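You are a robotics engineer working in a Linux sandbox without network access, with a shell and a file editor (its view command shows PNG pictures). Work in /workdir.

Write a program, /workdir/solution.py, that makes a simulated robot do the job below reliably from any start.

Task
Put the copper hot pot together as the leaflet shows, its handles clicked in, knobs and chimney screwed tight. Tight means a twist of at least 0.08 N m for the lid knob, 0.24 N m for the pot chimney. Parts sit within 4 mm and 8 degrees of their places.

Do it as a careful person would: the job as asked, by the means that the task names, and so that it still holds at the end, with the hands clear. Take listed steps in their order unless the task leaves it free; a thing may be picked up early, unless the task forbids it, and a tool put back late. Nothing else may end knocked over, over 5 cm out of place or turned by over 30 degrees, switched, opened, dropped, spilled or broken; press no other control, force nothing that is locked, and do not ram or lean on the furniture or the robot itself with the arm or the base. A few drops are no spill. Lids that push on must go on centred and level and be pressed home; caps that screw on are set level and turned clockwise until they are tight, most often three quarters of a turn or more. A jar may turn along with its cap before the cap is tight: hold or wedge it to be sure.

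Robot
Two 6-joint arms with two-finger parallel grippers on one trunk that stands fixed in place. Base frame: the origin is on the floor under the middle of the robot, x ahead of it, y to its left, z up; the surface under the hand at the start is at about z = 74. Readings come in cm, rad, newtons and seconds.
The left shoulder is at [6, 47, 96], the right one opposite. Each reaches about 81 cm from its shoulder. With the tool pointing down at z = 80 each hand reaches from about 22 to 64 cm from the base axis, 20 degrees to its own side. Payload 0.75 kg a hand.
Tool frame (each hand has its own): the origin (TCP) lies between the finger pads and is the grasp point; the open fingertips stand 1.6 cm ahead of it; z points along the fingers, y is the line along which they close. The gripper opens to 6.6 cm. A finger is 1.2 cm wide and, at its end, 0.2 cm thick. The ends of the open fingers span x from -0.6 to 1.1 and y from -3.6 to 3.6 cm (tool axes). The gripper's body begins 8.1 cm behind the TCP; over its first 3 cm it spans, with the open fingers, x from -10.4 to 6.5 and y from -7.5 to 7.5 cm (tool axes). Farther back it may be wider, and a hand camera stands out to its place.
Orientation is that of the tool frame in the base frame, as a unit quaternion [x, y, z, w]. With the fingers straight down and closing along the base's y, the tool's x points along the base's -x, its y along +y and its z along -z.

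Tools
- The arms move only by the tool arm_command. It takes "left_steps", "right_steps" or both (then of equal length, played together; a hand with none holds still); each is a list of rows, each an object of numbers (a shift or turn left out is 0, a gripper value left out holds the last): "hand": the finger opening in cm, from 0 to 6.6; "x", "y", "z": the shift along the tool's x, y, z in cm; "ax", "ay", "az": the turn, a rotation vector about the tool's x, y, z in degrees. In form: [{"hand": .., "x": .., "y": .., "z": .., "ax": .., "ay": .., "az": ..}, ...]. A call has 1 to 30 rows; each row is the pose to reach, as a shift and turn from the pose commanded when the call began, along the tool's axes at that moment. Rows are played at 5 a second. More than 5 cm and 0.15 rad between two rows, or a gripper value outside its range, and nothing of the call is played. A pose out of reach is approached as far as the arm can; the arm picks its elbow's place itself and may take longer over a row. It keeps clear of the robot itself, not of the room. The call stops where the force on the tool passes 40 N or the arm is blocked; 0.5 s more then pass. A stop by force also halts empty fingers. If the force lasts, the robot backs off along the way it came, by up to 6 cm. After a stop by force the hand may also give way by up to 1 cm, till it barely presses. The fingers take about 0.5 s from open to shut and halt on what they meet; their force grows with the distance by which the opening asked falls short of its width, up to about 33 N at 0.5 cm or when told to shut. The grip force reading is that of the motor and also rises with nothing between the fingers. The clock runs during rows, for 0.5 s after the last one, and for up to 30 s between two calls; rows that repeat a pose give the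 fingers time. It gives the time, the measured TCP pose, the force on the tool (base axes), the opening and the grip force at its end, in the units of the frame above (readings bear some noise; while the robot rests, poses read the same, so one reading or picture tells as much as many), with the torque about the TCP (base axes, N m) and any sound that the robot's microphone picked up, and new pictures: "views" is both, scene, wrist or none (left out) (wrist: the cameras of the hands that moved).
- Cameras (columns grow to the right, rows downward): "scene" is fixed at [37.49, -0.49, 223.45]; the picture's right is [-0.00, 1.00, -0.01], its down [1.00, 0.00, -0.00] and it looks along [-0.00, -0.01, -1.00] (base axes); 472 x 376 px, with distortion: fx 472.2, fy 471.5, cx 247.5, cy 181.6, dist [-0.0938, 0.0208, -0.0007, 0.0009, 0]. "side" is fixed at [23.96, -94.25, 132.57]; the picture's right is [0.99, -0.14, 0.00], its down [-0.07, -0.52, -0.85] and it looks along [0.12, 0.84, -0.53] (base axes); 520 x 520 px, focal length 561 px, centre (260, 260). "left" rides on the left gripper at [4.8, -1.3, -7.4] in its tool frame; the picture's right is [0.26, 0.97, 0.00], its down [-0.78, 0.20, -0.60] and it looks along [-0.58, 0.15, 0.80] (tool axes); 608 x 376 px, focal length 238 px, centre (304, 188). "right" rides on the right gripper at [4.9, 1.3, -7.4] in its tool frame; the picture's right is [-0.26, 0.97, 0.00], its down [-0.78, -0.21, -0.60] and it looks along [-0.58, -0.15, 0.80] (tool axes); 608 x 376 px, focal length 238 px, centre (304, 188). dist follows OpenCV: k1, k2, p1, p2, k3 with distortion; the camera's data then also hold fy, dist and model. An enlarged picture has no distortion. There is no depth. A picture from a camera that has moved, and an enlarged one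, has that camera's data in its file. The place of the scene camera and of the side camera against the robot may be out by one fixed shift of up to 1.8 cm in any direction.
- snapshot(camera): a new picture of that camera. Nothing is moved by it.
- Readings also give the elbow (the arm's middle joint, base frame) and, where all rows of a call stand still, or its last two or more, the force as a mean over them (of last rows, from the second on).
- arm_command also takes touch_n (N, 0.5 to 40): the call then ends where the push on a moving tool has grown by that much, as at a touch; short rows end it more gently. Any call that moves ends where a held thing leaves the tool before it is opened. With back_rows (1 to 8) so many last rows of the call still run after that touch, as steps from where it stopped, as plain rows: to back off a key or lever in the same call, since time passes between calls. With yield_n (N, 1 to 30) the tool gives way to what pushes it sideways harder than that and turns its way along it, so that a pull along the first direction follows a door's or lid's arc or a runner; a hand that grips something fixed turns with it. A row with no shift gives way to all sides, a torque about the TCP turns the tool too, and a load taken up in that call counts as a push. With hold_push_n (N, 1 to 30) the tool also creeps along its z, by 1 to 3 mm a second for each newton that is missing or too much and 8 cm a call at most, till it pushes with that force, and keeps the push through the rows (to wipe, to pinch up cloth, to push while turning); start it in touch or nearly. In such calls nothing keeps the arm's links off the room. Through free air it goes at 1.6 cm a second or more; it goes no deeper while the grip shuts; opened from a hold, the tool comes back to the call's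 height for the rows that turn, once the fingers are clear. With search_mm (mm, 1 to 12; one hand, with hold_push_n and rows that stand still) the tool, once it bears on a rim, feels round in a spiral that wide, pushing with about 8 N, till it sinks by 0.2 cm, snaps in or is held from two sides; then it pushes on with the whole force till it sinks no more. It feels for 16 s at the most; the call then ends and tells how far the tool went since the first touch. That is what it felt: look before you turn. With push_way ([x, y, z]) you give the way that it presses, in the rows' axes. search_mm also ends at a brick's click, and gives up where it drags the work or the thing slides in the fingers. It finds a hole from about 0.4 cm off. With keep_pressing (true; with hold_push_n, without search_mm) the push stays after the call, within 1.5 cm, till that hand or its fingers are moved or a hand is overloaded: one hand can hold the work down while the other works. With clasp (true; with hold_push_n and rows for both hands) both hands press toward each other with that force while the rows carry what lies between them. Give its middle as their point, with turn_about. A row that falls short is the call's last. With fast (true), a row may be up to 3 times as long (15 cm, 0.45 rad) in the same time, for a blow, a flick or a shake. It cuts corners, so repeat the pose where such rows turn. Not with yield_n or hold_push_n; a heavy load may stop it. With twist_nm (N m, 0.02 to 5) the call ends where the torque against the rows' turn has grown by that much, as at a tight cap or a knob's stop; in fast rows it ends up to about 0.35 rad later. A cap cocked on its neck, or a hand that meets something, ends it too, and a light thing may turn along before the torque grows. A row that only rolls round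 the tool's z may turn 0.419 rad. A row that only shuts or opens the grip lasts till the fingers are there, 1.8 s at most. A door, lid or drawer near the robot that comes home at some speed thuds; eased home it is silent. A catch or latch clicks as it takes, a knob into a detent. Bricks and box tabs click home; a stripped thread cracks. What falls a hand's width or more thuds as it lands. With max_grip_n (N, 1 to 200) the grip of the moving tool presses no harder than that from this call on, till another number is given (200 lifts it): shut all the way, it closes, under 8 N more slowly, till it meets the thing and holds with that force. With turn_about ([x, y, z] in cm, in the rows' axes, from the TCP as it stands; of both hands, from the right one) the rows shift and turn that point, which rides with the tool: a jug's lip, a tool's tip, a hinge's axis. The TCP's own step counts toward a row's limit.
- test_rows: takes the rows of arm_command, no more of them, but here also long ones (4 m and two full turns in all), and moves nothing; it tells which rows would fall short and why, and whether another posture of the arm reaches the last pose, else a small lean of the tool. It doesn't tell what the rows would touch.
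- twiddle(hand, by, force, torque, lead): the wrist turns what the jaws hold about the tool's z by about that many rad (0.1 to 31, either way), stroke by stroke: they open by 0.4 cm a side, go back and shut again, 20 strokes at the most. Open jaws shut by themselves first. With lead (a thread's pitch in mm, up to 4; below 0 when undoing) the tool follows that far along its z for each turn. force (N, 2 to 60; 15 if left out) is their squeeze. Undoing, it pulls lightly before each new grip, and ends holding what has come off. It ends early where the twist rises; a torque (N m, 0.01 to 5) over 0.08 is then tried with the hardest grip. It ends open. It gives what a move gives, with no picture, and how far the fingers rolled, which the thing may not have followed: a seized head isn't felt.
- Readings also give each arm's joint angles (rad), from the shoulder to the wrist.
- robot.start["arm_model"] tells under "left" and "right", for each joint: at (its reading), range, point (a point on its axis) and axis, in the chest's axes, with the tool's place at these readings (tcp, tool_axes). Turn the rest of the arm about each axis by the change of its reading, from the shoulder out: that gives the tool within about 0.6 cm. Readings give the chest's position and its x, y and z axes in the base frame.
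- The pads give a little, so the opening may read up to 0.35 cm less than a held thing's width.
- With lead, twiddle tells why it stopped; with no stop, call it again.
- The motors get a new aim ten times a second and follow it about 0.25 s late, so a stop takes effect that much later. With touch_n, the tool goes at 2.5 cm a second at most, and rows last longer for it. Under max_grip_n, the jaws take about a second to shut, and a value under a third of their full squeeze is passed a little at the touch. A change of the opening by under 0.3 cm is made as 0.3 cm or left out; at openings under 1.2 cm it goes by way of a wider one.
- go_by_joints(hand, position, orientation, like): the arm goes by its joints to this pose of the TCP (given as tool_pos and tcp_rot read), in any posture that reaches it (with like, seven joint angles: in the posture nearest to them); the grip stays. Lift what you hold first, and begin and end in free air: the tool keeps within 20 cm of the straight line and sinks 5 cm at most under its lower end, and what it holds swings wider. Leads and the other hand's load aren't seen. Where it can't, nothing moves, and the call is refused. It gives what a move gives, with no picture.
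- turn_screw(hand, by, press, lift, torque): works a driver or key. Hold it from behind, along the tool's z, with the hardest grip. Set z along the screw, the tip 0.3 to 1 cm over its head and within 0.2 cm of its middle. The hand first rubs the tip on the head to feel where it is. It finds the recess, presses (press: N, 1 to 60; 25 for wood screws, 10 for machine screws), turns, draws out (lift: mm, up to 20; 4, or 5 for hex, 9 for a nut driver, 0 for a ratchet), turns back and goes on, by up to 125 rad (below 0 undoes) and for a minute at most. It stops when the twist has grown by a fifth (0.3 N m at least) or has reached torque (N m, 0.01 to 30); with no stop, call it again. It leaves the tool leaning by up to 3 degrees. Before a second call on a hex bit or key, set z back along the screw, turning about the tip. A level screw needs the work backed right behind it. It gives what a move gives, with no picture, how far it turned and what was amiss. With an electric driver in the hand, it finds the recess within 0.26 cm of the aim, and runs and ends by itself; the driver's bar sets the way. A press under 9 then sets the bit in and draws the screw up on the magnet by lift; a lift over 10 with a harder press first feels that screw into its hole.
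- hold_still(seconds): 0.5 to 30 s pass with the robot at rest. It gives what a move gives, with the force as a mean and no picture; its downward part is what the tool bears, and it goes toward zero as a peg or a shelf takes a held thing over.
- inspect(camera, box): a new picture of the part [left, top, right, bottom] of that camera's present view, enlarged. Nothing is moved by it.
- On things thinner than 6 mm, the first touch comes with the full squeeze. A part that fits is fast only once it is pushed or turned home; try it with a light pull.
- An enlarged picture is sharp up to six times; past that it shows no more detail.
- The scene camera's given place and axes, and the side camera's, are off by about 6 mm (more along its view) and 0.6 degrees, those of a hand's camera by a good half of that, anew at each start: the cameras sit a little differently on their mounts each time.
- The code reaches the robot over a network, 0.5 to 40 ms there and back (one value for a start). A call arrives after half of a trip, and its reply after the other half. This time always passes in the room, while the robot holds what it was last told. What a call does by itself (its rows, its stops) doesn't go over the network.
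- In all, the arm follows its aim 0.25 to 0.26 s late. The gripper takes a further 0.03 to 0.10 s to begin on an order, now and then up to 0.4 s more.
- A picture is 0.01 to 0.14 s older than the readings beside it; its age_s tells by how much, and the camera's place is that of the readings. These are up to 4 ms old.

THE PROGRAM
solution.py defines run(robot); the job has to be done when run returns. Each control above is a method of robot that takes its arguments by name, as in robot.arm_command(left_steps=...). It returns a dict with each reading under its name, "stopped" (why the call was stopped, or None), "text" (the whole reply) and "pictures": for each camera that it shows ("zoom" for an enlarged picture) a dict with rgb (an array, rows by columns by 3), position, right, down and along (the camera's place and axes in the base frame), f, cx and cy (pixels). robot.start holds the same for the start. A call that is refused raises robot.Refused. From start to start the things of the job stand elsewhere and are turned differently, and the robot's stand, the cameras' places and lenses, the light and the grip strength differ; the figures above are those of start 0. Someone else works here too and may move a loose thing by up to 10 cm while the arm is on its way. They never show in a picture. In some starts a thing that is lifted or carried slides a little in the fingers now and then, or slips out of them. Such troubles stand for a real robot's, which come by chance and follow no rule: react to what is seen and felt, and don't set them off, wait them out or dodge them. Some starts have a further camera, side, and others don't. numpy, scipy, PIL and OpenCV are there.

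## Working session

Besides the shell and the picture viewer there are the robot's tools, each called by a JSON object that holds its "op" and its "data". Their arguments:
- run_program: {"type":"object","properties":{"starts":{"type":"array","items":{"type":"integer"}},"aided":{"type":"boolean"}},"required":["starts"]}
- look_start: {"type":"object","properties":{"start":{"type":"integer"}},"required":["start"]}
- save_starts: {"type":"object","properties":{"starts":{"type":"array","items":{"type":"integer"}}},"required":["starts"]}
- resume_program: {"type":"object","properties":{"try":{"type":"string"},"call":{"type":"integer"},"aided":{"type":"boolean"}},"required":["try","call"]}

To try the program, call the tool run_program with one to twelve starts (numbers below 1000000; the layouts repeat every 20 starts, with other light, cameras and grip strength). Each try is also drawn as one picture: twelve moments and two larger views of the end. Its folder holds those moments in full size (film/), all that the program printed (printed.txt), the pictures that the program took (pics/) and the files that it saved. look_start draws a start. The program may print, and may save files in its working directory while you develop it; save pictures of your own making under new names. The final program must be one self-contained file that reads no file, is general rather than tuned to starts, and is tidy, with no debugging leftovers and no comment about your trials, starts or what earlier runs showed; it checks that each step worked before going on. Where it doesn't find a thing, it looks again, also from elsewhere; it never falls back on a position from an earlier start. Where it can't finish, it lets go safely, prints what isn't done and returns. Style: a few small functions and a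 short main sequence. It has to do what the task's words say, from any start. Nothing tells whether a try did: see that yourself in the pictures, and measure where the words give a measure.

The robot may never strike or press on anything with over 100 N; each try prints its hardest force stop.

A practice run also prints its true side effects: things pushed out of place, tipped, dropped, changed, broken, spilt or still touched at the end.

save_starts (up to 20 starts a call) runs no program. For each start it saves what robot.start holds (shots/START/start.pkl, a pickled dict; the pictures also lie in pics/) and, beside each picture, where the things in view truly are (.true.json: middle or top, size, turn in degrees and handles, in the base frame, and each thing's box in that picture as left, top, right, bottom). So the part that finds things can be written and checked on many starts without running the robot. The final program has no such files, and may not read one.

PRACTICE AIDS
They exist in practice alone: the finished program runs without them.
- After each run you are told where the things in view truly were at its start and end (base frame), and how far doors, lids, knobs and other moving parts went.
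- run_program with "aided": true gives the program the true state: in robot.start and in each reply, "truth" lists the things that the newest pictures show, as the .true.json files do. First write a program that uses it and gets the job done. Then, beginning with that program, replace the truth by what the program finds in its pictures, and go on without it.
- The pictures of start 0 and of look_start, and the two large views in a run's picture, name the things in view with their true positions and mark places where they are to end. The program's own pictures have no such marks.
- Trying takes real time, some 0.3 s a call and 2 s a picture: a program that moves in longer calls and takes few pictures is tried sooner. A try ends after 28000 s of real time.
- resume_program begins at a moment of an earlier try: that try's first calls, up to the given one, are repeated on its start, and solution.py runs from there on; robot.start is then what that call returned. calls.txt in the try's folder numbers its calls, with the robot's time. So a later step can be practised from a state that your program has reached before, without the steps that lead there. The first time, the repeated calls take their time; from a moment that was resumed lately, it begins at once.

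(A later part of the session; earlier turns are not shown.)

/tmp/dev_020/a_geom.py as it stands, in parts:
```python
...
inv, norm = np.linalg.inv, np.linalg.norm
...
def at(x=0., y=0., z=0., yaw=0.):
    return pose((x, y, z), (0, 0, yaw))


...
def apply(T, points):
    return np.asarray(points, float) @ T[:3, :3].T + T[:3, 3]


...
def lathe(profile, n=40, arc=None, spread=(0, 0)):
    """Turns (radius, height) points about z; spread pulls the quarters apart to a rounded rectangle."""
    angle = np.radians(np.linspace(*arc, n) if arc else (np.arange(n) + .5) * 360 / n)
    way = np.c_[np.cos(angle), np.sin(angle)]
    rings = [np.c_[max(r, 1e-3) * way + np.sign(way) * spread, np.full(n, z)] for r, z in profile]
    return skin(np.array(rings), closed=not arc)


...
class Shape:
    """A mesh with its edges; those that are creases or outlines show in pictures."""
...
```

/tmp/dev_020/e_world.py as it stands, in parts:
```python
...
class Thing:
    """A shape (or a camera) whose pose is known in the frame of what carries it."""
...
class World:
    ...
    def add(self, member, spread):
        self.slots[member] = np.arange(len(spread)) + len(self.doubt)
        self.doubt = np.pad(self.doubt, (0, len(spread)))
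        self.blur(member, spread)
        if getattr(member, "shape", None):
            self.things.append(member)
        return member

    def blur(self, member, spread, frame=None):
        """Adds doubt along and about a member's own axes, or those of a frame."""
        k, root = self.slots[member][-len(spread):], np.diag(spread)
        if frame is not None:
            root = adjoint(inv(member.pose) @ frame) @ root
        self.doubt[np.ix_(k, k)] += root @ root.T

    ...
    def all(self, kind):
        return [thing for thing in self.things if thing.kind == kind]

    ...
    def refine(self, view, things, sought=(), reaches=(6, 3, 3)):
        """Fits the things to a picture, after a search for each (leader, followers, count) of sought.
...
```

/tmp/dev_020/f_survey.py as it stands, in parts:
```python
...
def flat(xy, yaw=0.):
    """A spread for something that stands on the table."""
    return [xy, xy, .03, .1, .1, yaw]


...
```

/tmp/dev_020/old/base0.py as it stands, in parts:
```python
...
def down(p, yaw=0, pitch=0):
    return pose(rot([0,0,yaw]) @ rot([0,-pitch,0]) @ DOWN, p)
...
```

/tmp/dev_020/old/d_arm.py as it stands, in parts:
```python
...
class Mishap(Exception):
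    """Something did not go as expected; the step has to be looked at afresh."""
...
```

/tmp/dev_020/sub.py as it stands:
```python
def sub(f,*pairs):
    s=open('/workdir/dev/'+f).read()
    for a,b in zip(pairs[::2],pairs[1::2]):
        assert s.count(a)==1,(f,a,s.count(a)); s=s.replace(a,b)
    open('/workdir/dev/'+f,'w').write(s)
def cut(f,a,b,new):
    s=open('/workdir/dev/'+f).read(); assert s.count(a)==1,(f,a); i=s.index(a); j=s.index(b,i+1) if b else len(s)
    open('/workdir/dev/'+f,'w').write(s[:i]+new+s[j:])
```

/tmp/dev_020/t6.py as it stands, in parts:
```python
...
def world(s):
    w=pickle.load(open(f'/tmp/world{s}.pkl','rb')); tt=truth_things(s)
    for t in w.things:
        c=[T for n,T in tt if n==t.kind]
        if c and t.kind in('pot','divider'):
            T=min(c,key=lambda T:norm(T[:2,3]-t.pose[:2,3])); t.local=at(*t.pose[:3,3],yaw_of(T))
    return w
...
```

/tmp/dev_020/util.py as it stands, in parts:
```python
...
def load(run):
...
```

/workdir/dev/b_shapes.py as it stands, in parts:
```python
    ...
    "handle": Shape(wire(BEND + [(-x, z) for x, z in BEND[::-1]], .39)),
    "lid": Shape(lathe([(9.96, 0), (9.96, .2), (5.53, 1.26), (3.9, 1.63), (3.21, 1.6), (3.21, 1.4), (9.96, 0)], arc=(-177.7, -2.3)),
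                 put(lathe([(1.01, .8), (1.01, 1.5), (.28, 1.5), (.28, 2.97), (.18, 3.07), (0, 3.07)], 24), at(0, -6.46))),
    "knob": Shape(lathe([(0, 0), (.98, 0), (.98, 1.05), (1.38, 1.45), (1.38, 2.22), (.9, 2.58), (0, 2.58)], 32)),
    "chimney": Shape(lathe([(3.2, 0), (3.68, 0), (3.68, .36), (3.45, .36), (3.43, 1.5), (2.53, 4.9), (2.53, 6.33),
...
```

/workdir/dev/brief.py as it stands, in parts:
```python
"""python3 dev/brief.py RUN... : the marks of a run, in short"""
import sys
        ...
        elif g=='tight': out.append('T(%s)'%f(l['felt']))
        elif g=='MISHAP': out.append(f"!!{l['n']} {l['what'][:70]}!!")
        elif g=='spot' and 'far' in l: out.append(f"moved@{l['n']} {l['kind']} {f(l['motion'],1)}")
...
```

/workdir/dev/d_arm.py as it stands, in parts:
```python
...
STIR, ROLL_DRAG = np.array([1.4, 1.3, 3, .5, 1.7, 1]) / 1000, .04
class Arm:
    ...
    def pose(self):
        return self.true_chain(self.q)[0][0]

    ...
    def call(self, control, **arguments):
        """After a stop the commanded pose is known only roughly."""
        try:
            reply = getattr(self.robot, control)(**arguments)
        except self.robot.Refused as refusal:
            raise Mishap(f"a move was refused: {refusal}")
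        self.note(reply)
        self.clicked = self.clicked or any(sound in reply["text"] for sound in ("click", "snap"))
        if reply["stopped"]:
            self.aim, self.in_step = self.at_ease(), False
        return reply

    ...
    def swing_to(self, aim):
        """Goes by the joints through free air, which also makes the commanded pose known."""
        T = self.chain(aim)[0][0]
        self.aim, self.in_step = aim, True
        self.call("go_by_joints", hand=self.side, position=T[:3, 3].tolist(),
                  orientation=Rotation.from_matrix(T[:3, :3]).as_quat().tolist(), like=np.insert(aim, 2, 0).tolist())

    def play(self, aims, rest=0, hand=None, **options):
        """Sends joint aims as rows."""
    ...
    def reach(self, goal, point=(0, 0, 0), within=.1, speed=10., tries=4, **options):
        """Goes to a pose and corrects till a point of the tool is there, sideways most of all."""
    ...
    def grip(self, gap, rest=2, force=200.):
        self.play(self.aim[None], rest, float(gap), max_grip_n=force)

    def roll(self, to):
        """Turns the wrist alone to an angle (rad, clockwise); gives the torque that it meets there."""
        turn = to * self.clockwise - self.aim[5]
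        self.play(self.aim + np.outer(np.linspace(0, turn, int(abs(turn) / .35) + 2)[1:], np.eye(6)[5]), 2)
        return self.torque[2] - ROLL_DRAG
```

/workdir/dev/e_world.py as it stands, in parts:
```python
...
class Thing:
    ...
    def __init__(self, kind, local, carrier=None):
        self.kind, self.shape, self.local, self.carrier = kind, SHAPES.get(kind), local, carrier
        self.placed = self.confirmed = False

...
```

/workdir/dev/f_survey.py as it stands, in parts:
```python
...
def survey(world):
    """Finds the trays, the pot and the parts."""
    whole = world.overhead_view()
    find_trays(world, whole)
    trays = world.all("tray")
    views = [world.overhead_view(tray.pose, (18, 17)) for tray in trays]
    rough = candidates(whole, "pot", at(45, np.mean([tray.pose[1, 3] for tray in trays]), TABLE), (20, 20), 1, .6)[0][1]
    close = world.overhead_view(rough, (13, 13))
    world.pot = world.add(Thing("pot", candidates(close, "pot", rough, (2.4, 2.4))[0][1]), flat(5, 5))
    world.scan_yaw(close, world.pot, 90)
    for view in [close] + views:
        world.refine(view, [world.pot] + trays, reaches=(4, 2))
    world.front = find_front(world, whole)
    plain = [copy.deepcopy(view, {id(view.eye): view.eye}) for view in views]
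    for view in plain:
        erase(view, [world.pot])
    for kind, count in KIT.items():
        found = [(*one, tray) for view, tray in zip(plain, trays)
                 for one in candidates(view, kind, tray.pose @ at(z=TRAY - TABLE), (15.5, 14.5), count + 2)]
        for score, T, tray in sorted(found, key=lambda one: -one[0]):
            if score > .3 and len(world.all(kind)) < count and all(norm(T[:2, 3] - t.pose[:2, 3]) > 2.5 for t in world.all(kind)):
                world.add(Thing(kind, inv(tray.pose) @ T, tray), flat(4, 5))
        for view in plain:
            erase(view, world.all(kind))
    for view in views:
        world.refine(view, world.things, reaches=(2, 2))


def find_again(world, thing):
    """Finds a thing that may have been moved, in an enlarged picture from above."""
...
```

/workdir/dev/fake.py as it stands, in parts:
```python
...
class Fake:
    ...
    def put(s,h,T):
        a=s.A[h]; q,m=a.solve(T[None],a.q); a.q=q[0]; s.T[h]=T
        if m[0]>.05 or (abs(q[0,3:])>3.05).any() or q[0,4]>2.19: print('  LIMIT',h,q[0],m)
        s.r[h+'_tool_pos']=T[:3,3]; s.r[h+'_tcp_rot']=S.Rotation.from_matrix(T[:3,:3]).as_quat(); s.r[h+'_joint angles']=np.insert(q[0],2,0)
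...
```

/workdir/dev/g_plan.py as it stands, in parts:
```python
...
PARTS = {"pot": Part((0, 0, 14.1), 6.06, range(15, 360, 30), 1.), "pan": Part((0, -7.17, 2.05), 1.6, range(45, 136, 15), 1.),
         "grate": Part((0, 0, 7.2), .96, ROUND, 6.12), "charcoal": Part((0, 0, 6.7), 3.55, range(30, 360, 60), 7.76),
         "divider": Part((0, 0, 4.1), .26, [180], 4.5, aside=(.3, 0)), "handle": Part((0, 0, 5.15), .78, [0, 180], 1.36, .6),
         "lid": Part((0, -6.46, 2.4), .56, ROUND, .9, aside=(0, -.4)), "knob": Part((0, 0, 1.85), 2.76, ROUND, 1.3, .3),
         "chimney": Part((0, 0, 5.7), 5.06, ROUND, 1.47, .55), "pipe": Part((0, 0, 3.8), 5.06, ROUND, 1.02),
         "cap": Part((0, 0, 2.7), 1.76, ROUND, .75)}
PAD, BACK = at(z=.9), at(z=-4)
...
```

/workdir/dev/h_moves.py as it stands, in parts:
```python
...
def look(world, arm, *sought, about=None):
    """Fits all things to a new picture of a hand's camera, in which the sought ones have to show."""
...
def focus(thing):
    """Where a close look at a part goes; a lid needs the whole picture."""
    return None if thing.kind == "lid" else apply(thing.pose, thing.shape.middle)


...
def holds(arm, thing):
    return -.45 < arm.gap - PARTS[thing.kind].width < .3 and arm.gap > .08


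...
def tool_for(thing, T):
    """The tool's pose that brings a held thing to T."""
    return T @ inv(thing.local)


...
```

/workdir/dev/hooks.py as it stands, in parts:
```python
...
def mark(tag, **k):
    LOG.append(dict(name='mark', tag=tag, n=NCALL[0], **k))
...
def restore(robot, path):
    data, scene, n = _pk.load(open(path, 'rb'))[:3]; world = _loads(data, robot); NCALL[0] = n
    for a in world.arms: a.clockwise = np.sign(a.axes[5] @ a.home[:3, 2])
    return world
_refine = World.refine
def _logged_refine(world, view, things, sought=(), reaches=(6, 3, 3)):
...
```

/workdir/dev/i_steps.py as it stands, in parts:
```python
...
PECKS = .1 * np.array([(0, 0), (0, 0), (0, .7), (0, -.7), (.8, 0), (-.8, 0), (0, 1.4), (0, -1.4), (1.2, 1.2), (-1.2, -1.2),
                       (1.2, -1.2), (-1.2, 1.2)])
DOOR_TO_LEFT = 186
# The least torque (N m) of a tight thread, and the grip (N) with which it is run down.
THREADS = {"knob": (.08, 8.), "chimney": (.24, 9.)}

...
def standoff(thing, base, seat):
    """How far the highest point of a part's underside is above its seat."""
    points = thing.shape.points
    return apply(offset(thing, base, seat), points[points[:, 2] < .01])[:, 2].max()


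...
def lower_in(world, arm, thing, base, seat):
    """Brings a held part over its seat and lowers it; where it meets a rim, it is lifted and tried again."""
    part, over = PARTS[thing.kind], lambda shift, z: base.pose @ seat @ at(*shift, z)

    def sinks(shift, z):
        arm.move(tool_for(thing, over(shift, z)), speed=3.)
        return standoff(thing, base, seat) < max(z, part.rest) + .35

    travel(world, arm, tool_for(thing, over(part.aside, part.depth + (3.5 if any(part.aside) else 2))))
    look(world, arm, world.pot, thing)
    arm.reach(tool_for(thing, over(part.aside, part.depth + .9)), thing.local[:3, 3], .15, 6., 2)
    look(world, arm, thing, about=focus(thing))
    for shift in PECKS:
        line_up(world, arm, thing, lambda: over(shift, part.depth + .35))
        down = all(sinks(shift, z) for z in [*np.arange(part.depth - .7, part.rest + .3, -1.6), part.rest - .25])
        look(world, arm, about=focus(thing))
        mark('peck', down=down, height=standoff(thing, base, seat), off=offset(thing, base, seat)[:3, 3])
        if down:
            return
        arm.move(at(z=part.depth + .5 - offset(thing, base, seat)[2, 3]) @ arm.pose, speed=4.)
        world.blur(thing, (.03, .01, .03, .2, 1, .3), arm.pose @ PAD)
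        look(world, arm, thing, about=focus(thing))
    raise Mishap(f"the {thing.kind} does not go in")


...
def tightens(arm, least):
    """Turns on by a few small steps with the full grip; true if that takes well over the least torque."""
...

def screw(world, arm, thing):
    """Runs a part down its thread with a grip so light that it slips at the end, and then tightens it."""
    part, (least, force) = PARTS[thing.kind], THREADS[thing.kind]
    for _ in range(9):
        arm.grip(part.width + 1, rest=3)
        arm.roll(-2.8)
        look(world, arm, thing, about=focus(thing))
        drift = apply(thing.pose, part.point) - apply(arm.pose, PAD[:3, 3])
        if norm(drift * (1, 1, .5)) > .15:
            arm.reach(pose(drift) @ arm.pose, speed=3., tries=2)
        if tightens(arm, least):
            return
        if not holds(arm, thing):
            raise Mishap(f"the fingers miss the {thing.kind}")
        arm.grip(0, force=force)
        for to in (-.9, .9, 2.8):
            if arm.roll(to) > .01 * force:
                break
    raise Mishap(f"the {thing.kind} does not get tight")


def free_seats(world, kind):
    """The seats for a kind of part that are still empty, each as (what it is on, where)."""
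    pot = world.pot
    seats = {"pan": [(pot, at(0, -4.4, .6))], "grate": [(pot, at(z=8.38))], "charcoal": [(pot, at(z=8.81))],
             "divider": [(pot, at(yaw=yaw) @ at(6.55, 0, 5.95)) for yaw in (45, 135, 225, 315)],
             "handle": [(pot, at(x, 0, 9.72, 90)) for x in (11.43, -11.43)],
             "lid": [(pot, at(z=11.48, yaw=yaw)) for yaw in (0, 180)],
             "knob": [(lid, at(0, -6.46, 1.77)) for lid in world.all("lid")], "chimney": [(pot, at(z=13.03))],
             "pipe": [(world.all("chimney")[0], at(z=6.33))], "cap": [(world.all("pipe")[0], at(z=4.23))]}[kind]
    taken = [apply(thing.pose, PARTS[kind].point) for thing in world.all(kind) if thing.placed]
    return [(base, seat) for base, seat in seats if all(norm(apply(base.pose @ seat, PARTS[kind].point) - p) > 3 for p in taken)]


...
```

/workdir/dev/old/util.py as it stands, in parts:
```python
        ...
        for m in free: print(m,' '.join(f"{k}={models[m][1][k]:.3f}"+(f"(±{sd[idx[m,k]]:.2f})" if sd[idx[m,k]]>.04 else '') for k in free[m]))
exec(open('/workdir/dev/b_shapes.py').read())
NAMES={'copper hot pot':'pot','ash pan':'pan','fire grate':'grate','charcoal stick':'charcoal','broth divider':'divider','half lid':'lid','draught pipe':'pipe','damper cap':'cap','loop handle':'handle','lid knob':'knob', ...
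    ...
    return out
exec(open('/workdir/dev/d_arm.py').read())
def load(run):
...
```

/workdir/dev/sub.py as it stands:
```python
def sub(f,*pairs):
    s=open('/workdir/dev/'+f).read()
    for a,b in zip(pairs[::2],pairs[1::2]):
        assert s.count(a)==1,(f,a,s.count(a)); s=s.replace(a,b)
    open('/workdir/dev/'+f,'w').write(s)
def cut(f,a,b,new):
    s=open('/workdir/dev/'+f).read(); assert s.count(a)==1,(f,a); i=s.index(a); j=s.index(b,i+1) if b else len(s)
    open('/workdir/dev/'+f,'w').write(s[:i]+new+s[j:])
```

View /workdir/pics/m.png

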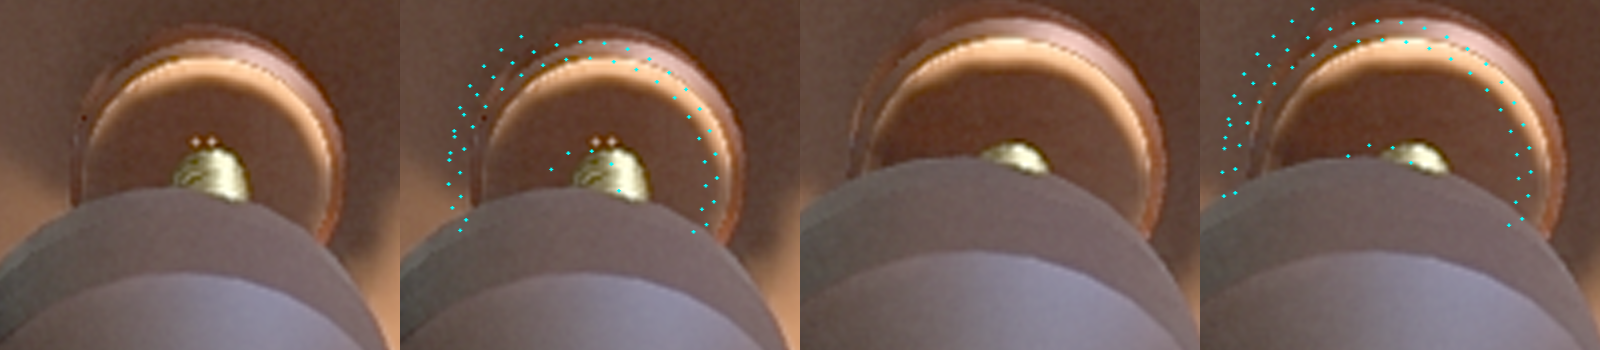

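```bash
cd /workdir; cat > /tmp/l1.py <<'E'
import sys
sys.path.insert(0,'/workdir/dev')
from util import *
run,a,b=sys.argv[1],int(sys.argv[2]),int(sys.argv[3]); L=pickle.load(open(f'/workdir/runs/{run}/log.pkl','rb'))
for l in L:
    if l['name']=='arm_command' and a<=l['n']<=b:
        r=l['reply']; s='left' if 'left_steps' in l['args'] else 'right'; p=np.array(r[s+'_tool_pos']); o=''
        for name in sys.argv[4:]:
            ts=[t for t in r.get('truth') or [] if name in t['name']]
            if ts: t=min(ts,key=lambda t:norm(np.array(t['centre'])-p)); o+=' | %s %.1f %.1f z%.1f y%.0f t%d'%(name[:4],*t['centre'][:2],t['foot_top_z'][0],t['yaw'],t['tilt'])
        who=[w for w in l['who'] if w not in('follow','_logged_follow','play','call','move')][-2:]
        print(l['n'],'/'.join(w[:6] for w in who),p,'q6 %.2f Tz %.2f g%.2f %.0fN'%(r[s+'_joint angles'][6],r[s+'_torque'][2],r[s+'_finger_gap'],r[s+'_finger_force'])+o,(r['stopped'] or '')[:50])
E
python3 /tmp/l1.py 021_start4 668 724 knob; grep -n "stopped" -m3 -A3 runs/021_start4/calls.txt | head; python3 - <<'E'
import pickle
L=pickle.load(open('/workdir/runs/021_start4/log.pkl','rb'))
for l in L:
    if l['n']==723 and l['name']=='arm_command': print(l['reply']['text'][:600])
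E
```

```text
668 line_u/reach [28.12  1.19 92.22] q6 -1.55 Tz 0.08 g2.64 33N | knob 28.0 0.7 z89.1 y-97 t2 
670 line_u/reach [28.14  1.19 92.25] q6 -1.55 Tz -0.05 g2.64 33N | knob 28.1 0.7 z89.1 y-97 t2 
672 line_u/reach [28.14  1.19 92.26] q6 -1.55 Tz -0.01 g2.64 32N | knob 28.1 0.7 z89.2 y-97 t2 
674 <genex/sinks [28.28  1.14 91.07] q6 -1.55 Tz -0.01 g2.64 32N | knob 28.2 0.7 z88.0 y-96 t2 
675 <genex/sinks [28.27  1.13 90.61] q6 -1.55 Tz -0.02 g2.64 33N | knob 28.2 0.7 z87.5 y-96 t1 
677 screw/grip [28.16  1.1  90.5 ] q6 -1.55 Tz -0.05 g3.74 0N | knob 28.2 0.7 z87.5 y-96 t0 
678 screw/roll [28.1   1.22 90.22] q6 2.80 Tz -0.04 g3.74 0N | knob 28.2 0.7 z87.5 y-96 t0 
680 screw/reach [28.27  1.21 90.75] q6 2.80 Tz 0.05 g3.74 0N | knob 28.2 0.7 z87.5 y-96 t0 
681 screw/reach [28.41  1.26 90.74] q6 2.80 Tz 0.00 g3.74 0N | knob 28.2 0.7 z87.5 y-96 t0 
682 tighte/grip [28.4   1.27 90.78] q6 2.80 Tz 0.04 g2.64 33N | knob 28.2 0.7 z87.6 y-96 t0 
683 tighte/roll [28.41  1.27 90.76] q6 2.77 Tz 0.05 g2.64 34N | knob 28.2 0.7 z87.5 y-98 t0 
684 tighte/roll [28.41  1.27 90.77] q6 2.73 Tz 0.03 g2.64 33N | knob 28.2 0.7 z87.5 y-100 t0 
685 screw/grip [28.41  1.31 90.79] q6 2.72 Tz 0.06 g2.68 9N | knob 28.2 0.7 z87.6 y-100 t0 
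686 screw/roll [28.44  1.32 90.8 ] q6 0.90 Tz 0.03 g2.68 9N | knob 28.2 0.8 z87.5 y155 t2 
687 screw/roll [28.46  1.32 90.82] q6 -0.89 Tz 0.03 g2.68 8N | knob 28.3 0.8 z87.6 y52 t2 
688 screw/roll [28.48  1.36 90.85] q6 -2.80 Tz 0.01 g2.68 8N | knob 28.3 0.8 z87.5 y-57 t2 
689 screw/grip [28.46  1.36 90.92] q6 -2.80 Tz 0.00 g3.78 0N | knob 28.3 0.7 z87.4 y-57 t0 
690 screw/roll [28.49  1.39 90.98] q6 2.80 Tz -0.02 g3.78 0N | knob 28.3 0.7 z87.4 y-57 t0 
692 screw/reach [28.29  1.22 90.55] q6 2.81 Tz 0.02 g3.78 0N | knob 28.3 0.7 z87.4 y-57 t0 
693 screw/reach [28.33  1.25 90.75] q6 2.81 Tz -0.01 g3.78 0N | knob 28.3 0.7 z87.4 y-57 t0 
694 tighte/grip [28.38  1.28 90.81] q6 2.81 Tz 0.02 g2.62 33N | knob 28.2 0.7 z87.5 y-55 t0 
695 tighte/roll [28.39  1.28 90.79] q6 2.77 Tz 0.03 g2.62 33N | knob 28.2 0.7 z87.5 y-57 t0 
696 tighte/roll [28.4   1.28 90.78] q6 2.74 Tz 0.08 g2.62 32N | knob 28.2 0.7 z87.4 y-59 t0 
697 screw/grip [28.4   1.33 90.81] q6 2.73 Tz 0.02 g2.66 9N | knob 28.2 0.7 z87.5 y-60 t0 
698 screw/roll [28.43  1.34 90.85] q6 0.91 Tz 0.06 g2.66 8N | knob 28.1 0.8 z87.5 y-164 t2 
699 screw/roll [28.43  1.33 90.89] q6 -0.89 Tz 0.07 g2.66 8N | knob 28.2 0.9 z87.5 y94 t2 
700 screw/roll [28.43  1.39 90.93] q6 -2.79 Tz 0.09 g2.66 9N | knob 28.3 0.8 z87.5 y-15 t2 
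701 screw/grip [28.42  1.36 90.98] q6 -2.80 Tz 0.05 g3.76 0N | knob 28.3 0.7 z87.3 y-15 t0 
702 screw/roll [28.49  1.32 91.03] q6 2.80 Tz -0.08 g3.76 0N | knob 28.3 0.7 z87.3 y-15 t0 
704 screw/reach [28.32  1.32 90.5 ] q6 2.80 Tz -0.09 g3.76 0N | knob 28.3 0.7 z87.3 y-15 t0 
705 tighte/grip [28.36  1.32 90.48] q6 2.80 Tz -0.03 g2.62 33N | knob 28.2 0.7 z87.3 y-14 t0 
706 tighte/roll [28.36  1.32 90.48] q6 2.77 Tz 0.02 g2.62 33N | knob 28.2 0.7 z87.3 y-15 t0 
707 tighte/roll [28.36  1.33 90.48] q6 2.74 Tz -0.01 g2.62 33N | knob 28.2 0.7 z87.3 y-17 t0 
708 screw/grip [28.36  1.32 90.48] q6 2.74 Tz 0.06 g2.68 8N | knob 28.2 0.6 z87.3 y-17 t0 
709 screw/roll [28.45  1.23 90.42] q6 0.91 Tz 0.01 g2.68 9N | knob 28.1 0.7 z87.3 y-122 t1 
710 screw/roll [28.24  1.18 90.43] q6 -0.89 Tz 0.01 g2.68 8N | knob 28.1 0.8 z87.3 y135 t1 
711 screw/roll [28.21  1.26 90.32] q6 -2.80 Tz 0.08 g2.68 8N | knob 28.1 0.7 z87.3 y27 t1 
712 screw/grip [28.2   1.28 90.29] q6 -2.80 Tz 0.01 g3.78 0N | knob 28.1 0.6 z87.3 y27 t0 
713 screw/roll [28.18  1.34 90.21] q6 2.80 Tz -0.01 g3.78 0N | knob 28.1 0.6 z87.3 y27 t0 
715 screw/reach [28.32  1.18 90.59] q6 2.80 Tz 0.05 g3.78 0N | knob 28.1 0.6 z87.3 y27 t0 
716 screw/reach [28.3   1.27 90.75] q6 2.80 Tz 0.00 g3.78 0N | knob 28.1 0.6 z87.3 y27 t0 
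717 tighte/grip [28.3   1.29 90.78] q6 2.80 Tz 0.01 g2.62 32N | knob 28.1 0.6 z87.3 y27 t0 
718 tighte/roll [28.3   1.3  90.76] q6 2.77 Tz -0.01 g2.62 33N | knob 28.1 0.7 z87.3 y25 t0 
719 tighte/roll [28.31  1.3  90.77] q6 2.73 Tz 0.01 g2.62 33N | knob 28.1 0.7 z87.3 y23 t0 
720 screw/grip [28.31  1.31 90.79] q6 2.73 Tz 0.05 g2.68 8N | knob 28.1 0.7 z87.3 y23 t0 
721 screw/roll [28.43  1.32 90.89] q6 0.91 Tz 0.09 g2.68 9N | knob 28.1 0.8 z87.3 y-81 t3 
722 screw/roll [28.54  1.52 90.94] q6 -0.89 Tz 0.09 g2.57 6N | knob 28.1 0.5 z87.2 y-96 t0 
723 screw/roll [29.59  1.64 91.38] q6 -2.09 Tz 0.04 g1.19 0N | knob 27.8 0.8 z87.4 y-95 t5 stopped in row 4 (left hand): the held thing left 
724 back_o/grip [29.66  1.68 91.36] q6 -2.09 Tz -0.02 g2.38 0N | knob 28.0 0.6 z87.3 y-96 t2 
t: 1037.3
left_tool_pos: [29.59, 1.64, 91.38]
left_tcp_rot: [0.999, 0.002, -0.033, 0.016]
left_ft_force: [-3.5, 7.6, -3.8]
left_torque: [-0.26, -0.11, 0.04]
left_finger_gap: 1.19
left_finger_force: 0.3
left_joint angles: [1.063, 0.599, 0.0, 1.178, 0.075, 1.368, -2.089]
left_elbow: [16.59, 27.92, 117.39]
right_tool_pos: [10.57, -27.74, 105.01]
right_tcp_rot: [-0.693, 0.72, 0.014, -0.011]
right_ft_force: [-0.1, 0.2, -0.1]
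right_torque: [-0.05, 0.01, -0.03]
right_finger_gap: 6.6
right_finger_force: 0.1
right_joint angles: [1.302, -0.532, 0.0, 2.1, 0.037, 1.58, -0.23]
right_elbow: [3.27, -56.72, 1
```

```bash
cd /workdir; cat > /tmp/l2.py <<'E'
import sys
sys.path.insert(0,'/workdir/dev')
from util import *
for f in sorted(glob.glob('/workdir/runs/0[12]*/log.pkl')):
    run=f.split('/')[-2]
    if run<'012': continue
    L=pickle.load(open(f,'rb'))
    for i,l in enumerate(L):
        if l['name']=='arm_command' and l['reply']['stopped']:
            nx=[m for m in L[i+2:] if m['tag']=='follow'][:1]
            print(run,l['n'],l['reply']['stopped'][:230], [(m['n'],(m['goal']-m['start'])[:3,3],(m['got']-m['goal'])[:3,3]) for m in nx])
E
python3 /tmp/l2.py
```

```text
013_start1 59 stopped in row 5 (left hand): the force on the tool passed its limit at 40 N (the readings are from after the stop); the commanded pose is now the measured one []
014_start1 29 stopped in row 5 (right hand): the held thing left the tool; the commanded pose is now the measured one [(32, array([-0.93,  0.59,  3.85]), array([0.06, 0.19, 1.15]))]
014_start19 31 stopped in row 4 (right hand): the held thing left the tool; the commanded pose is now the measured one [(34, array([ 1.73, -1.02,  3.46]), array([ 0.03, -0.05,  0.63]))]
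014_start4 297 stopped in row 14 (right hand): the force on the tool passed its limit at 40 N (the readings are from after the stop); the commanded pose is now the measured one [(298, array([-0. , -0. ,  3.8]), array([-0.09, -0.02,  0.9 ]))]
014_start4 307 stopped in row 7 (right hand): the force on the tool passed its limit at 40 N (the readings are from after the stop); the commanded pose is now the measured one []
016_start19 416 stopped in row 3 (left hand): the force on the tool passed its limit at 40 N (the readings are from after the stop); the commanded pose is now the measured one []
016_start4 394 stopped in row 3 (left hand): the force on the tool passed its limit at 40 N (the readings are from after the stop); the commanded pose is now the measured one []
018_start4 636 stopped in row 5 (right hand): the held thing left the tool; the commanded pose is now the measured one []
019_start4 653 stopped in row 5 (right hand): the held thing left the tool; the commanded pose is now the measured one []
020_start4 619 stopped in row 5 (right hand): the held thing left the tool; the commanded pose is now the measured one [(622, array([-0.05, -0.05,  4.  ]), array([-0.01,  0.03, -0.29]))]
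021_start4 723 stopped in row 4 (left hand): the held thing left the tool; the commanded pose is now the measured one [(725, array([-0.02,  0.09,  4.  ]), array([ 0.02, -0.  , -0.31]))]
021_start4 942 stopped in row 4 (right hand): the held thing left the tool; the commanded pose is now the measured one [(944, array([ 0.15, -0.02,  4.  ]), array([-0.06,  0.2 , -0.36]))]
```

```bash
cd /workdir/dev; cp -r /workdir/dev /tmp/dev_021; python3 - <<'E'
from sub import *
sub('b_shapes.py','''    "lid": Shape(lathe([(9.96, 0), (9.96, .2), (5.53, 1.26), (3.9, 1.63), (3.21, 1.6), (3.21, 1.4), (9.96, 0)], arc=(-177.7, -2.3)),
                 put(lathe([(1.01, .8), (1.01, 1.5), (.28, 1.5), (.28, 2.97), (.18, 3.07), (0, 3.07)], 24), at(0, -6.46))),
''','''    "lid": Shape(lathe([(9.96, 0), (9.96, .2), (5.53, 1.26), (3.9, 1.63), (3.21, 1.6), (3.21, 1.4), (9.96, 0)], arc=(-177.7, -2.3))),
    "stud": Shape(lathe([(1.08, .8), (1.08, 1.41), (.99, 1.5), (.29, 1.5), (.29, 2.87), (.19, 2.98), (0, 2.98)], 32)),
''')
sub('f_survey.py','''    for view in views:
        world.refine(view, world.things, reaches=(2, 2))


def find_again''','''    for lid in world.all("lid"):
        world.add(Thing("stud", at(0, -6.46), lid), flat(.02))
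    for view in views:
        world.refine(view, world.things, reaches=(2, 2))


def find_again''')
sub('hooks.py','''    return world
_refine''','''    if not world.all('stud'):
        for lid in world.all('lid'):
            stud = world.add(Thing('stud', at(0, -6.46), lid), flat(.02))
            for k in world.all('knob'):
                if k.carrier is lid: k.carrier, k.local = stud, inv(stud.local) @ k.local
    for t in world.things: t.seat = getattr(t, 'seat', None)
    return world
_refine''')
sub('e_world.py','self.placed = self.confirmed = False','self.placed, self.confirmed, self.seat = False, False, None')
sub('g_plan.py','ROUND, 1.47, .55)','ROUND, 1.47, 1.07)')
sub('d_arm.py','''            if reply["stopped"]:
                raise Mishap''','''            if reply["stopped"] and "twist_nm" not in options:
                raise Mishap''',
'''    def roll(self, to):
        """Turns the wrist alone to an angle (rad, clockwise); gives the torque that it meets there."""
        turn = to * self.clockwise - self.aim[5]
        self.play(self.aim + np.outer(np.linspace(0, turn, int(abs(turn) / .35) + 2)[1:], np.eye(6)[5]), 2)
        return self.torque[2] - ROLL_DRAG
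''','''    def roll(self, to, **options):
        """Turns the wrist alone to an angle (rad, clockwise); gives the torque that it meets there."""
        turn = np.eye(6)[5] * (to * self.clockwise - self.aim[5])
        if self.in_step or abs(turn[5]) < 1:
            self.play(self.aim + np.outer(np.linspace(0, 1, int(abs(turn[5]) / .35) + 2)[1:], turn), 2, **options)
        else:
            self.swing_to(self.aim + turn)
        return self.torque[2] - ROLL_DRAG
''')
sub('i_steps.py','''# The least torque (N m) of a tight thread, and the grip (N) with which it is run down.
THREADS = {"knob": (.08, 8.), "chimney": (.24, 9.)}''','''# The least torque (N m) of a tight thread, and the height at which the part is held to turn it.
THREADS = {"knob": (.08, 1.4), "chimney": (.24, 5.7)}''',
'''        return standoff(thing, base, seat) < max(z, part.rest) + .35
''','''        return standoff(thing, base, seat) < max(z, part.rest) + min(.35, .6 * (part.depth - part.rest))
''',
'''    look(world, arm, world.pot, thing)
    arm.reach(tool_for(thing, over(part.aside, part.depth + .9)), thing.local[:3, 3], .15, 6., 2)
    look(world, arm, thing, about=focus(thing))
    for shift in PECKS:
''','''    look(world, arm, world.pot, thing)
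    loose = [base] * (base is not world.pot)
    for one in loose:
        world.blur(one, flat(.2))
        look(world, arm, one, about=focus(one))
    arm.reach(tool_for(thing, over(part.aside, part.depth + .9)), thing.local[:3, 3], .15, 6., 2)
    for shift in PECKS:
        look(world, arm, thing, *loose, about=focus(thing))
''',
'''        world.blur(thing, (.03, .01, .03, .2, 1, .3), arm.pose @ PAD)
        look(world, arm, thing, about=focus(thing))
    raise''','''        world.blur(thing, (.03, .01, .03, .2, 1, .3), arm.pose @ PAD)
        world.blur(base, flat(.1 if loose else .02))
    raise''',
'''[(lid, at(0, -6.46, 1.77)) for lid in world.all("lid")]''','''[(stud, at(z=1.77)) for stud in world.all("stud")]''')
cut('i_steps.py','def screw(','def free_seats','''def screw(world, arm, thing):
    """Runs a part down its thread, stroke by stroke, till it is tight."""
    least, height = THREADS[thing.kind]
    for _ in range(10):
        arm.grip(PARTS[thing.kind].width + 1, rest=3)
        arm.roll(-2.8)
        world.blur(thing.carrier, flat(.05))
        world.blur(thing, (0, 0, .1, 0, 0, 0))
        look(world, arm, thing, about=focus(thing))
        drift = apply(thing.pose, (0, 0, height)) - apply(arm.pose, PAD[:3, 3])
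        if norm(drift * (1, 1, .5)) > .15:
            arm.reach(pose(drift) @ arm.pose, speed=3., within=.15, tries=3)
        if tightens(arm, least):
            return
        if not holds(arm, thing):
            raise Mishap(f"the fingers miss the {thing.kind}")
        arm.grip(0, force=18.)
        arm.roll(2.8, twist_nm=least)
        mark('stroke', to=arm.q[5] * arm.clockwise, torque=arm.torque[2])
    raise Mishap(f"the {thing.kind} does not get tight")


''')
sub('brief.py',"        elif g=='MISHAP'","        elif g=='stroke': out.append('S%.1f'%l['to'])\n        elif g=='MISHAP'")
E
cd ..; bash dev/b.sh; timeout 900 python3 dev/fake.py 0 2>&1 | tail -15
```

```text
  File "/workdir/solution.py", line 1484, in run
    persist(world, install, min((t for t in world.all(kind) if not t.placed), key=lambda t: t.pose[0, 3]))
    ~~~~~~~^^^^^^^^^^^^^^^^^^^^^^^^^^^^^^^^^^^^^^^^^^^^^^^^^^^^^^^^^^^^^^^^^^^^^^^^^^^^^^^^^^^^^^^^^^^^^^^
  File "/workdir/solution.py", line 1455, in persist
    return step(world, thing) if thing else step(world)
           ~~~~^^^^^^^^^^^^^^
  File "/workdir/solution.py", line 1406, in install
    fetch(world, thing)
    ~~~~~^^^^^^^^^^^^^^
  File "/workdir/solution.py", line 1384, in fetch
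    cost, hold, base, seat = best_seat(world, arm, thing)
                             ~~~~~~~~~^^^^^^^^^^^^^^^^^^^
  File "/workdir/solution.py", line 1373, in best_seat
    return min(plans, key=lambda plan: plan[0])
ValueError: min() iterable argument is empty
```

```bash
cd /workdir; cat dev/fake.py; timeout 900 python3 dev/fake.py 0 2>&1 | head -15
```

```text
"""Kinematic smoke test: python3 dev/fake.py 0 1 2 (uses solution.py as built, no vision, no contact)."""
import os
os.environ['OMP_NUM_THREADS']='1'; os.environ['OPENBLAS_NUM_THREADS']='1'
import pickle,sys,time,numpy as np
sys.path[:0]=['/workdir','/workdir/dev']
import solution as S
import util as U
class Fake:
    class Refused(Exception): pass
    def __init__(s,n):
        s.n=n; s.start=pickle.load(open(f'/workdir/shots/{n}/start.pkl','rb')); s.A={h:S.Arm(s,h) for h in('left','right')}; s.r=dict(s.start); s.t=0; s.T={}; s.r['text']='click'; s.worst={}; s.calls=0
    def put(s,h,T):
        a=s.A[h]; q,m=a.solve(T[None],a.q); a.q=q[0]; s.T[h]=T
        if m[0]>.05 or (abs(q[0,3:])>3.05).any() or q[0,4]>2.19: print('  LIMIT',h,q[0],m)
        s.r[h+'_tool_pos']=T[:3,3]; s.r[h+'_tcp_rot']=S.Rotation.from_matrix(T[:3,:3]).as_quat(); s.r[h+'_joint angles']=np.insert(q[0],2,0)
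    def go_by_joints(s,hand,position,orientation,like):
        s.A[hand].q=np.array(like)[S.JOINTS]; s.put(hand,S.frame_of(S.Rotation.from_quat(orientation).as_matrix().T,position)); s.t+=2; return dict(s.r)
    def arm_command(s,**k):
        s.calls+=1
        for h in s.A:
            T0=P=s.T[h]
            for r in k.get(h+'_steps',[]):
                T=T0@S.pose([r.get(a,0) for a in 'xyz'],[r.get('a'+a,0) for a in 'xyz']); g=S.gap_between(P,T); P=T; s.t+=.2
                assert S.norm(g[:3])<5 and (S.norm(g[3:])<.15 or S.norm(g[:3])<1e-2 and S.norm(g[3:])<.419),g
                s.put(h,T)
                if 'hand' in r:
                    near=getattr(s,'taken',None)
                    s.r[h+'_finger_gap']=r['hand'] if r['hand']>0 else S.PARTS[near.kind].width
        s.t+=.5
        return dict(s.r)
def survey(w):
    o=pickle.load(open(f'/tmp/world{w.robot._r.n}.pkl','rb')); tt=U.truth_things(w.robot._r.n); w.robot._r.world=w; w.front=o.front
    for t in o.things:
        T=t.pose; c=[T for n,T in tt if n==t.kind]
        if t.kind in('pot','divider'): T=S.at(*T[:3,3],S.yaw_of(min(c,key=lambda C:S.norm(C[:2,3]-T[:2,3]))))
        w.add(S.Thing(t.kind,S.upright(T,S.TABLE if t.kind in('pot','tray') else S.TRAY)),S.flat(.1,1))
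    w.pot=w.all('pot')[0]
class V:
    def __getattr__(s,k): return lambda *a,**k: np.ones((9,2,3))
if __name__=='__main__':
    import __main__; __main__.World,__main__.Thing,__main__.Arm,__main__.Shape=S.World,S.Thing,S.Arm,S.Shape
    S.survey=survey; S.World.refine=lambda w,v,things,*a,**k:{t:1. for t in things}; S.World.hand_view=lambda w,a,about=None:V()
    S.Arm.lag=lambda a,q,way,push:0*q; S.checkpoint=lambda *a:None; S.tightens=lambda a,l:(a.grip(0),S.chance.random()<.3)[1]; S.cut_corner=lambda *a:1.; S.World.scan_yaw=lambda *a:None; S.World.spot=lambda *a:1.
    import builtins
    U.World,U.Thing,U.Arm,U.Shape
    sys.modules['builtins'].__dict__.update(World=S.World,Thing=S.Thing,Arm=S.Arm,Shape=S.Shape)
    sys.modules['util'].__dict__.update(World=S.World,Thing=S.Thing,Arm=S.Arm,Shape=S.Shape)
    _take,_choose=S.take,S.choose
    def take(w,a,t,hold,*r,**k):
        print(f'{a.side[0]}:{t.kind[:3]}/%.0f'%(180-S.tilt_of(hold)),end=' '); w.robot._r.taken=t; return _take(w,a,t,hold,*r,**k)
    S.take=take
    for n in map(int,sys.argv[1:]):
        f=Fake(n); t0=time.time(); print(n,end=' '); S.LOG.clear()
        try: S._run(S.Spy(f))
        except S.Mishap as e: print('MISHAP',e)
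        print('t %.0f calls %d cpu %.0f'%(f.t,f.calls,time.time()-t0),flush=True)
0 r:pot/8 l:pan/31 r:gra/0 r:cha/0 r:div/0 r:div/0 r:div/0 r:pot/0 r:div/0 l:han/8 r:pot/0 l:han/0 l:lid/24 r:pot/0 l:lid/8 Traceback (most recent call last):
  File "/workdir/dev/fake.py", line 54, in <module>
    try: S._run(S.Spy(f))
         ~~~~~~^^^^^^^^^^
  File "/workdir/solution.py", line 1484, in run
    persist(world, install, min((t for t in world.all(kind) if not t.placed), key=lambda t: t.pose[0, 3]))
    ~~~~~~~^^^^^^^^^^^^^^^^^^^^^^^^^^^^^^^^^^^^^^^^^^^^^^^^^^^^^^^^^^^^^^^^^^^^^^^^^^^^^^^^^^^^^^^^^^^^^^^
  File "/workdir/solution.py", line 1455, in persist
    return step(world, thing) if thing else step(world)
           ~~~~^^^^^^^^^^^^^^
  File "/workdir/solution.py", line 1406, in install
    fetch(world, thing)
    ~~~~~^^^^^^^^^^^^^^
  File "/workdir/solution.py", line 1384, in fetch
    cost, hold, base, seat = best_seat(world, arm, thing)
```

```bash
cd /workdir; python3 - <<'E'
import sys; sys.path.insert(0,'dev')
from sub import *
sub('fake.py',"    w.pot=w.all('pot')[0]","    w.pot=w.all('pot')[0]\n    for lid in w.all('lid'): w.add(S.Thing('stud',S.at(0,-6.46),lid),S.flat(.02))")
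E
timeout 900 python3 dev/fake.py 0 2>&1 | tail -5
```

```text
0 r:pot/8 l:pan/31 r:gra/0 r:cha/0 r:div/0 r:div/0 r:div/0 r:pot/0 r:div/0 l:han/8 r:pot/0 l:han/0 l:lid/24 r:pot/0 l:lid/8 l:kno/0 r:pot/0 l:kno/0 r:chi/0 r:pip/0 r:cap/0 t 735 calls 455 cpu 19
```

{"op": "resume_program", "data": {"try": "021_start4", "call": 764, "aided": true}}

```text
start 4: the program ran to its end; ended at 1260 s after 97 calls; force stops 0; side effects: none; picture: runs/022_start4/film.png
truly, at the start (base frame, cm): copper hot pot middle [44.5, -3.0, 81.2], turned -90.0 degrees; ash pan middle [27.1, 22.7, 76.0], turned -13.0 degrees; fire grate middle [34.3, -26.3, 78.5], turned -94.0 degrees; charcoal stick middle [33.7, -35.3, 78.1], turned -94.0 degrees; broth divider middle [30.9, -47.2, 76.9], turned -94.0 degrees; broth divider middle [34.8, -47.5, 76.9], turned -94.0 degrees; broth divider middle [38.8, -47.8, 76.9], turned -94.0 degrees; broth divider middle [42.8, -48.0, 76.9], turned -94.0 degrees; half lid middle [37.1, 23.5, 75.9], turned -92.0 degrees; half lid middle [49.9, 23.0, 75.9], turned -92.0 degrees; draught pipe middle [55.6, -28.7, 76.9], turned -94.0 degrees; damper cap middle [52.0, -38.5, 76.1], turned -94.0 degrees; loop handle middle [42.4, 40.3, 77.3], turned -92.0 degrees; loop handle middle [51.4, 40.0, 77.3], turned -92.0 degrees; lid knob middle [27.4, 41.0, 75.7], turned -92.0 degrees; lid knob middle [33.4, 40.7, 75.7], turned -92.0 degrees
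truly, at the end (base frame, cm): copper hot pot middle [33.4, -5.3, 81.2], turned -144.0 degrees; ash pan middle [30.8, -1.6, 76.2], turned -145.0 degrees; fire grate middle [33.5, -5.2, 86.6], turned -89.0 degrees; charcoal stick middle [33.4, -5.3, 86.7], turned -101.0 degrees; half lid middle [30.5, -1.2, 87.0], turned -145.0 degrees; half lid middle [36.3, -9.4, 87.0], turned 36.0 degrees; draught pipe middle [55.6, -28.7, 76.9], turned -94.0 degrees; damper cap middle [52.0, -38.5, 76.1], turned -94.0 degrees; loop handle middle [24.2, -12.0, 86.5], turned 36.0 degrees; loop handle middle [42.7, 1.3, 86.5], turned -144.0 degrees; lid knob middle [37.1, -10.5, 88.8], turned 13.0 degrees; lid knob middle [29.8, -0.1, 88.5], turned -88.0 degrees; pot chimney middle [33.4, -5.3, 91.1], turned 172.0 degrees; green draining tray middle [39.9, 27.9, 74.7], turned -92.0 degrees
trouble: the chimney is not where it should be
trouble: the right arm stopped: stopped in row 6 (right hand): the held thing left the tool; the commanded pose is now the measured one
trouble: the chimney is not to be found
Traceback (most recent call last):
  File "solution.py", line 1572, in run
    _run(Spy(robot))
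    ~~~~^^^^^^^^^^^^
  File "solution.py", line 1484, in run
    persist(world, install, min((t for t in world.all(kind) if not t.placed), key=lambda t: t.pose[0, 3]))
    ~~~~~~~^^^^^^^^^^^^^^^^^^^^^^^^^^^^^^^^^^^^^^^^^^^^^^^^^^^^^^^^^^^^^^^^^^^^^^^^^^^^^^^^^^^^^^^^^^^^^^^
  File "solution.py", line 1459, in persist
    raise Mishap("it was tried several times")
<run_path>.Mishap: it was tried several times
```

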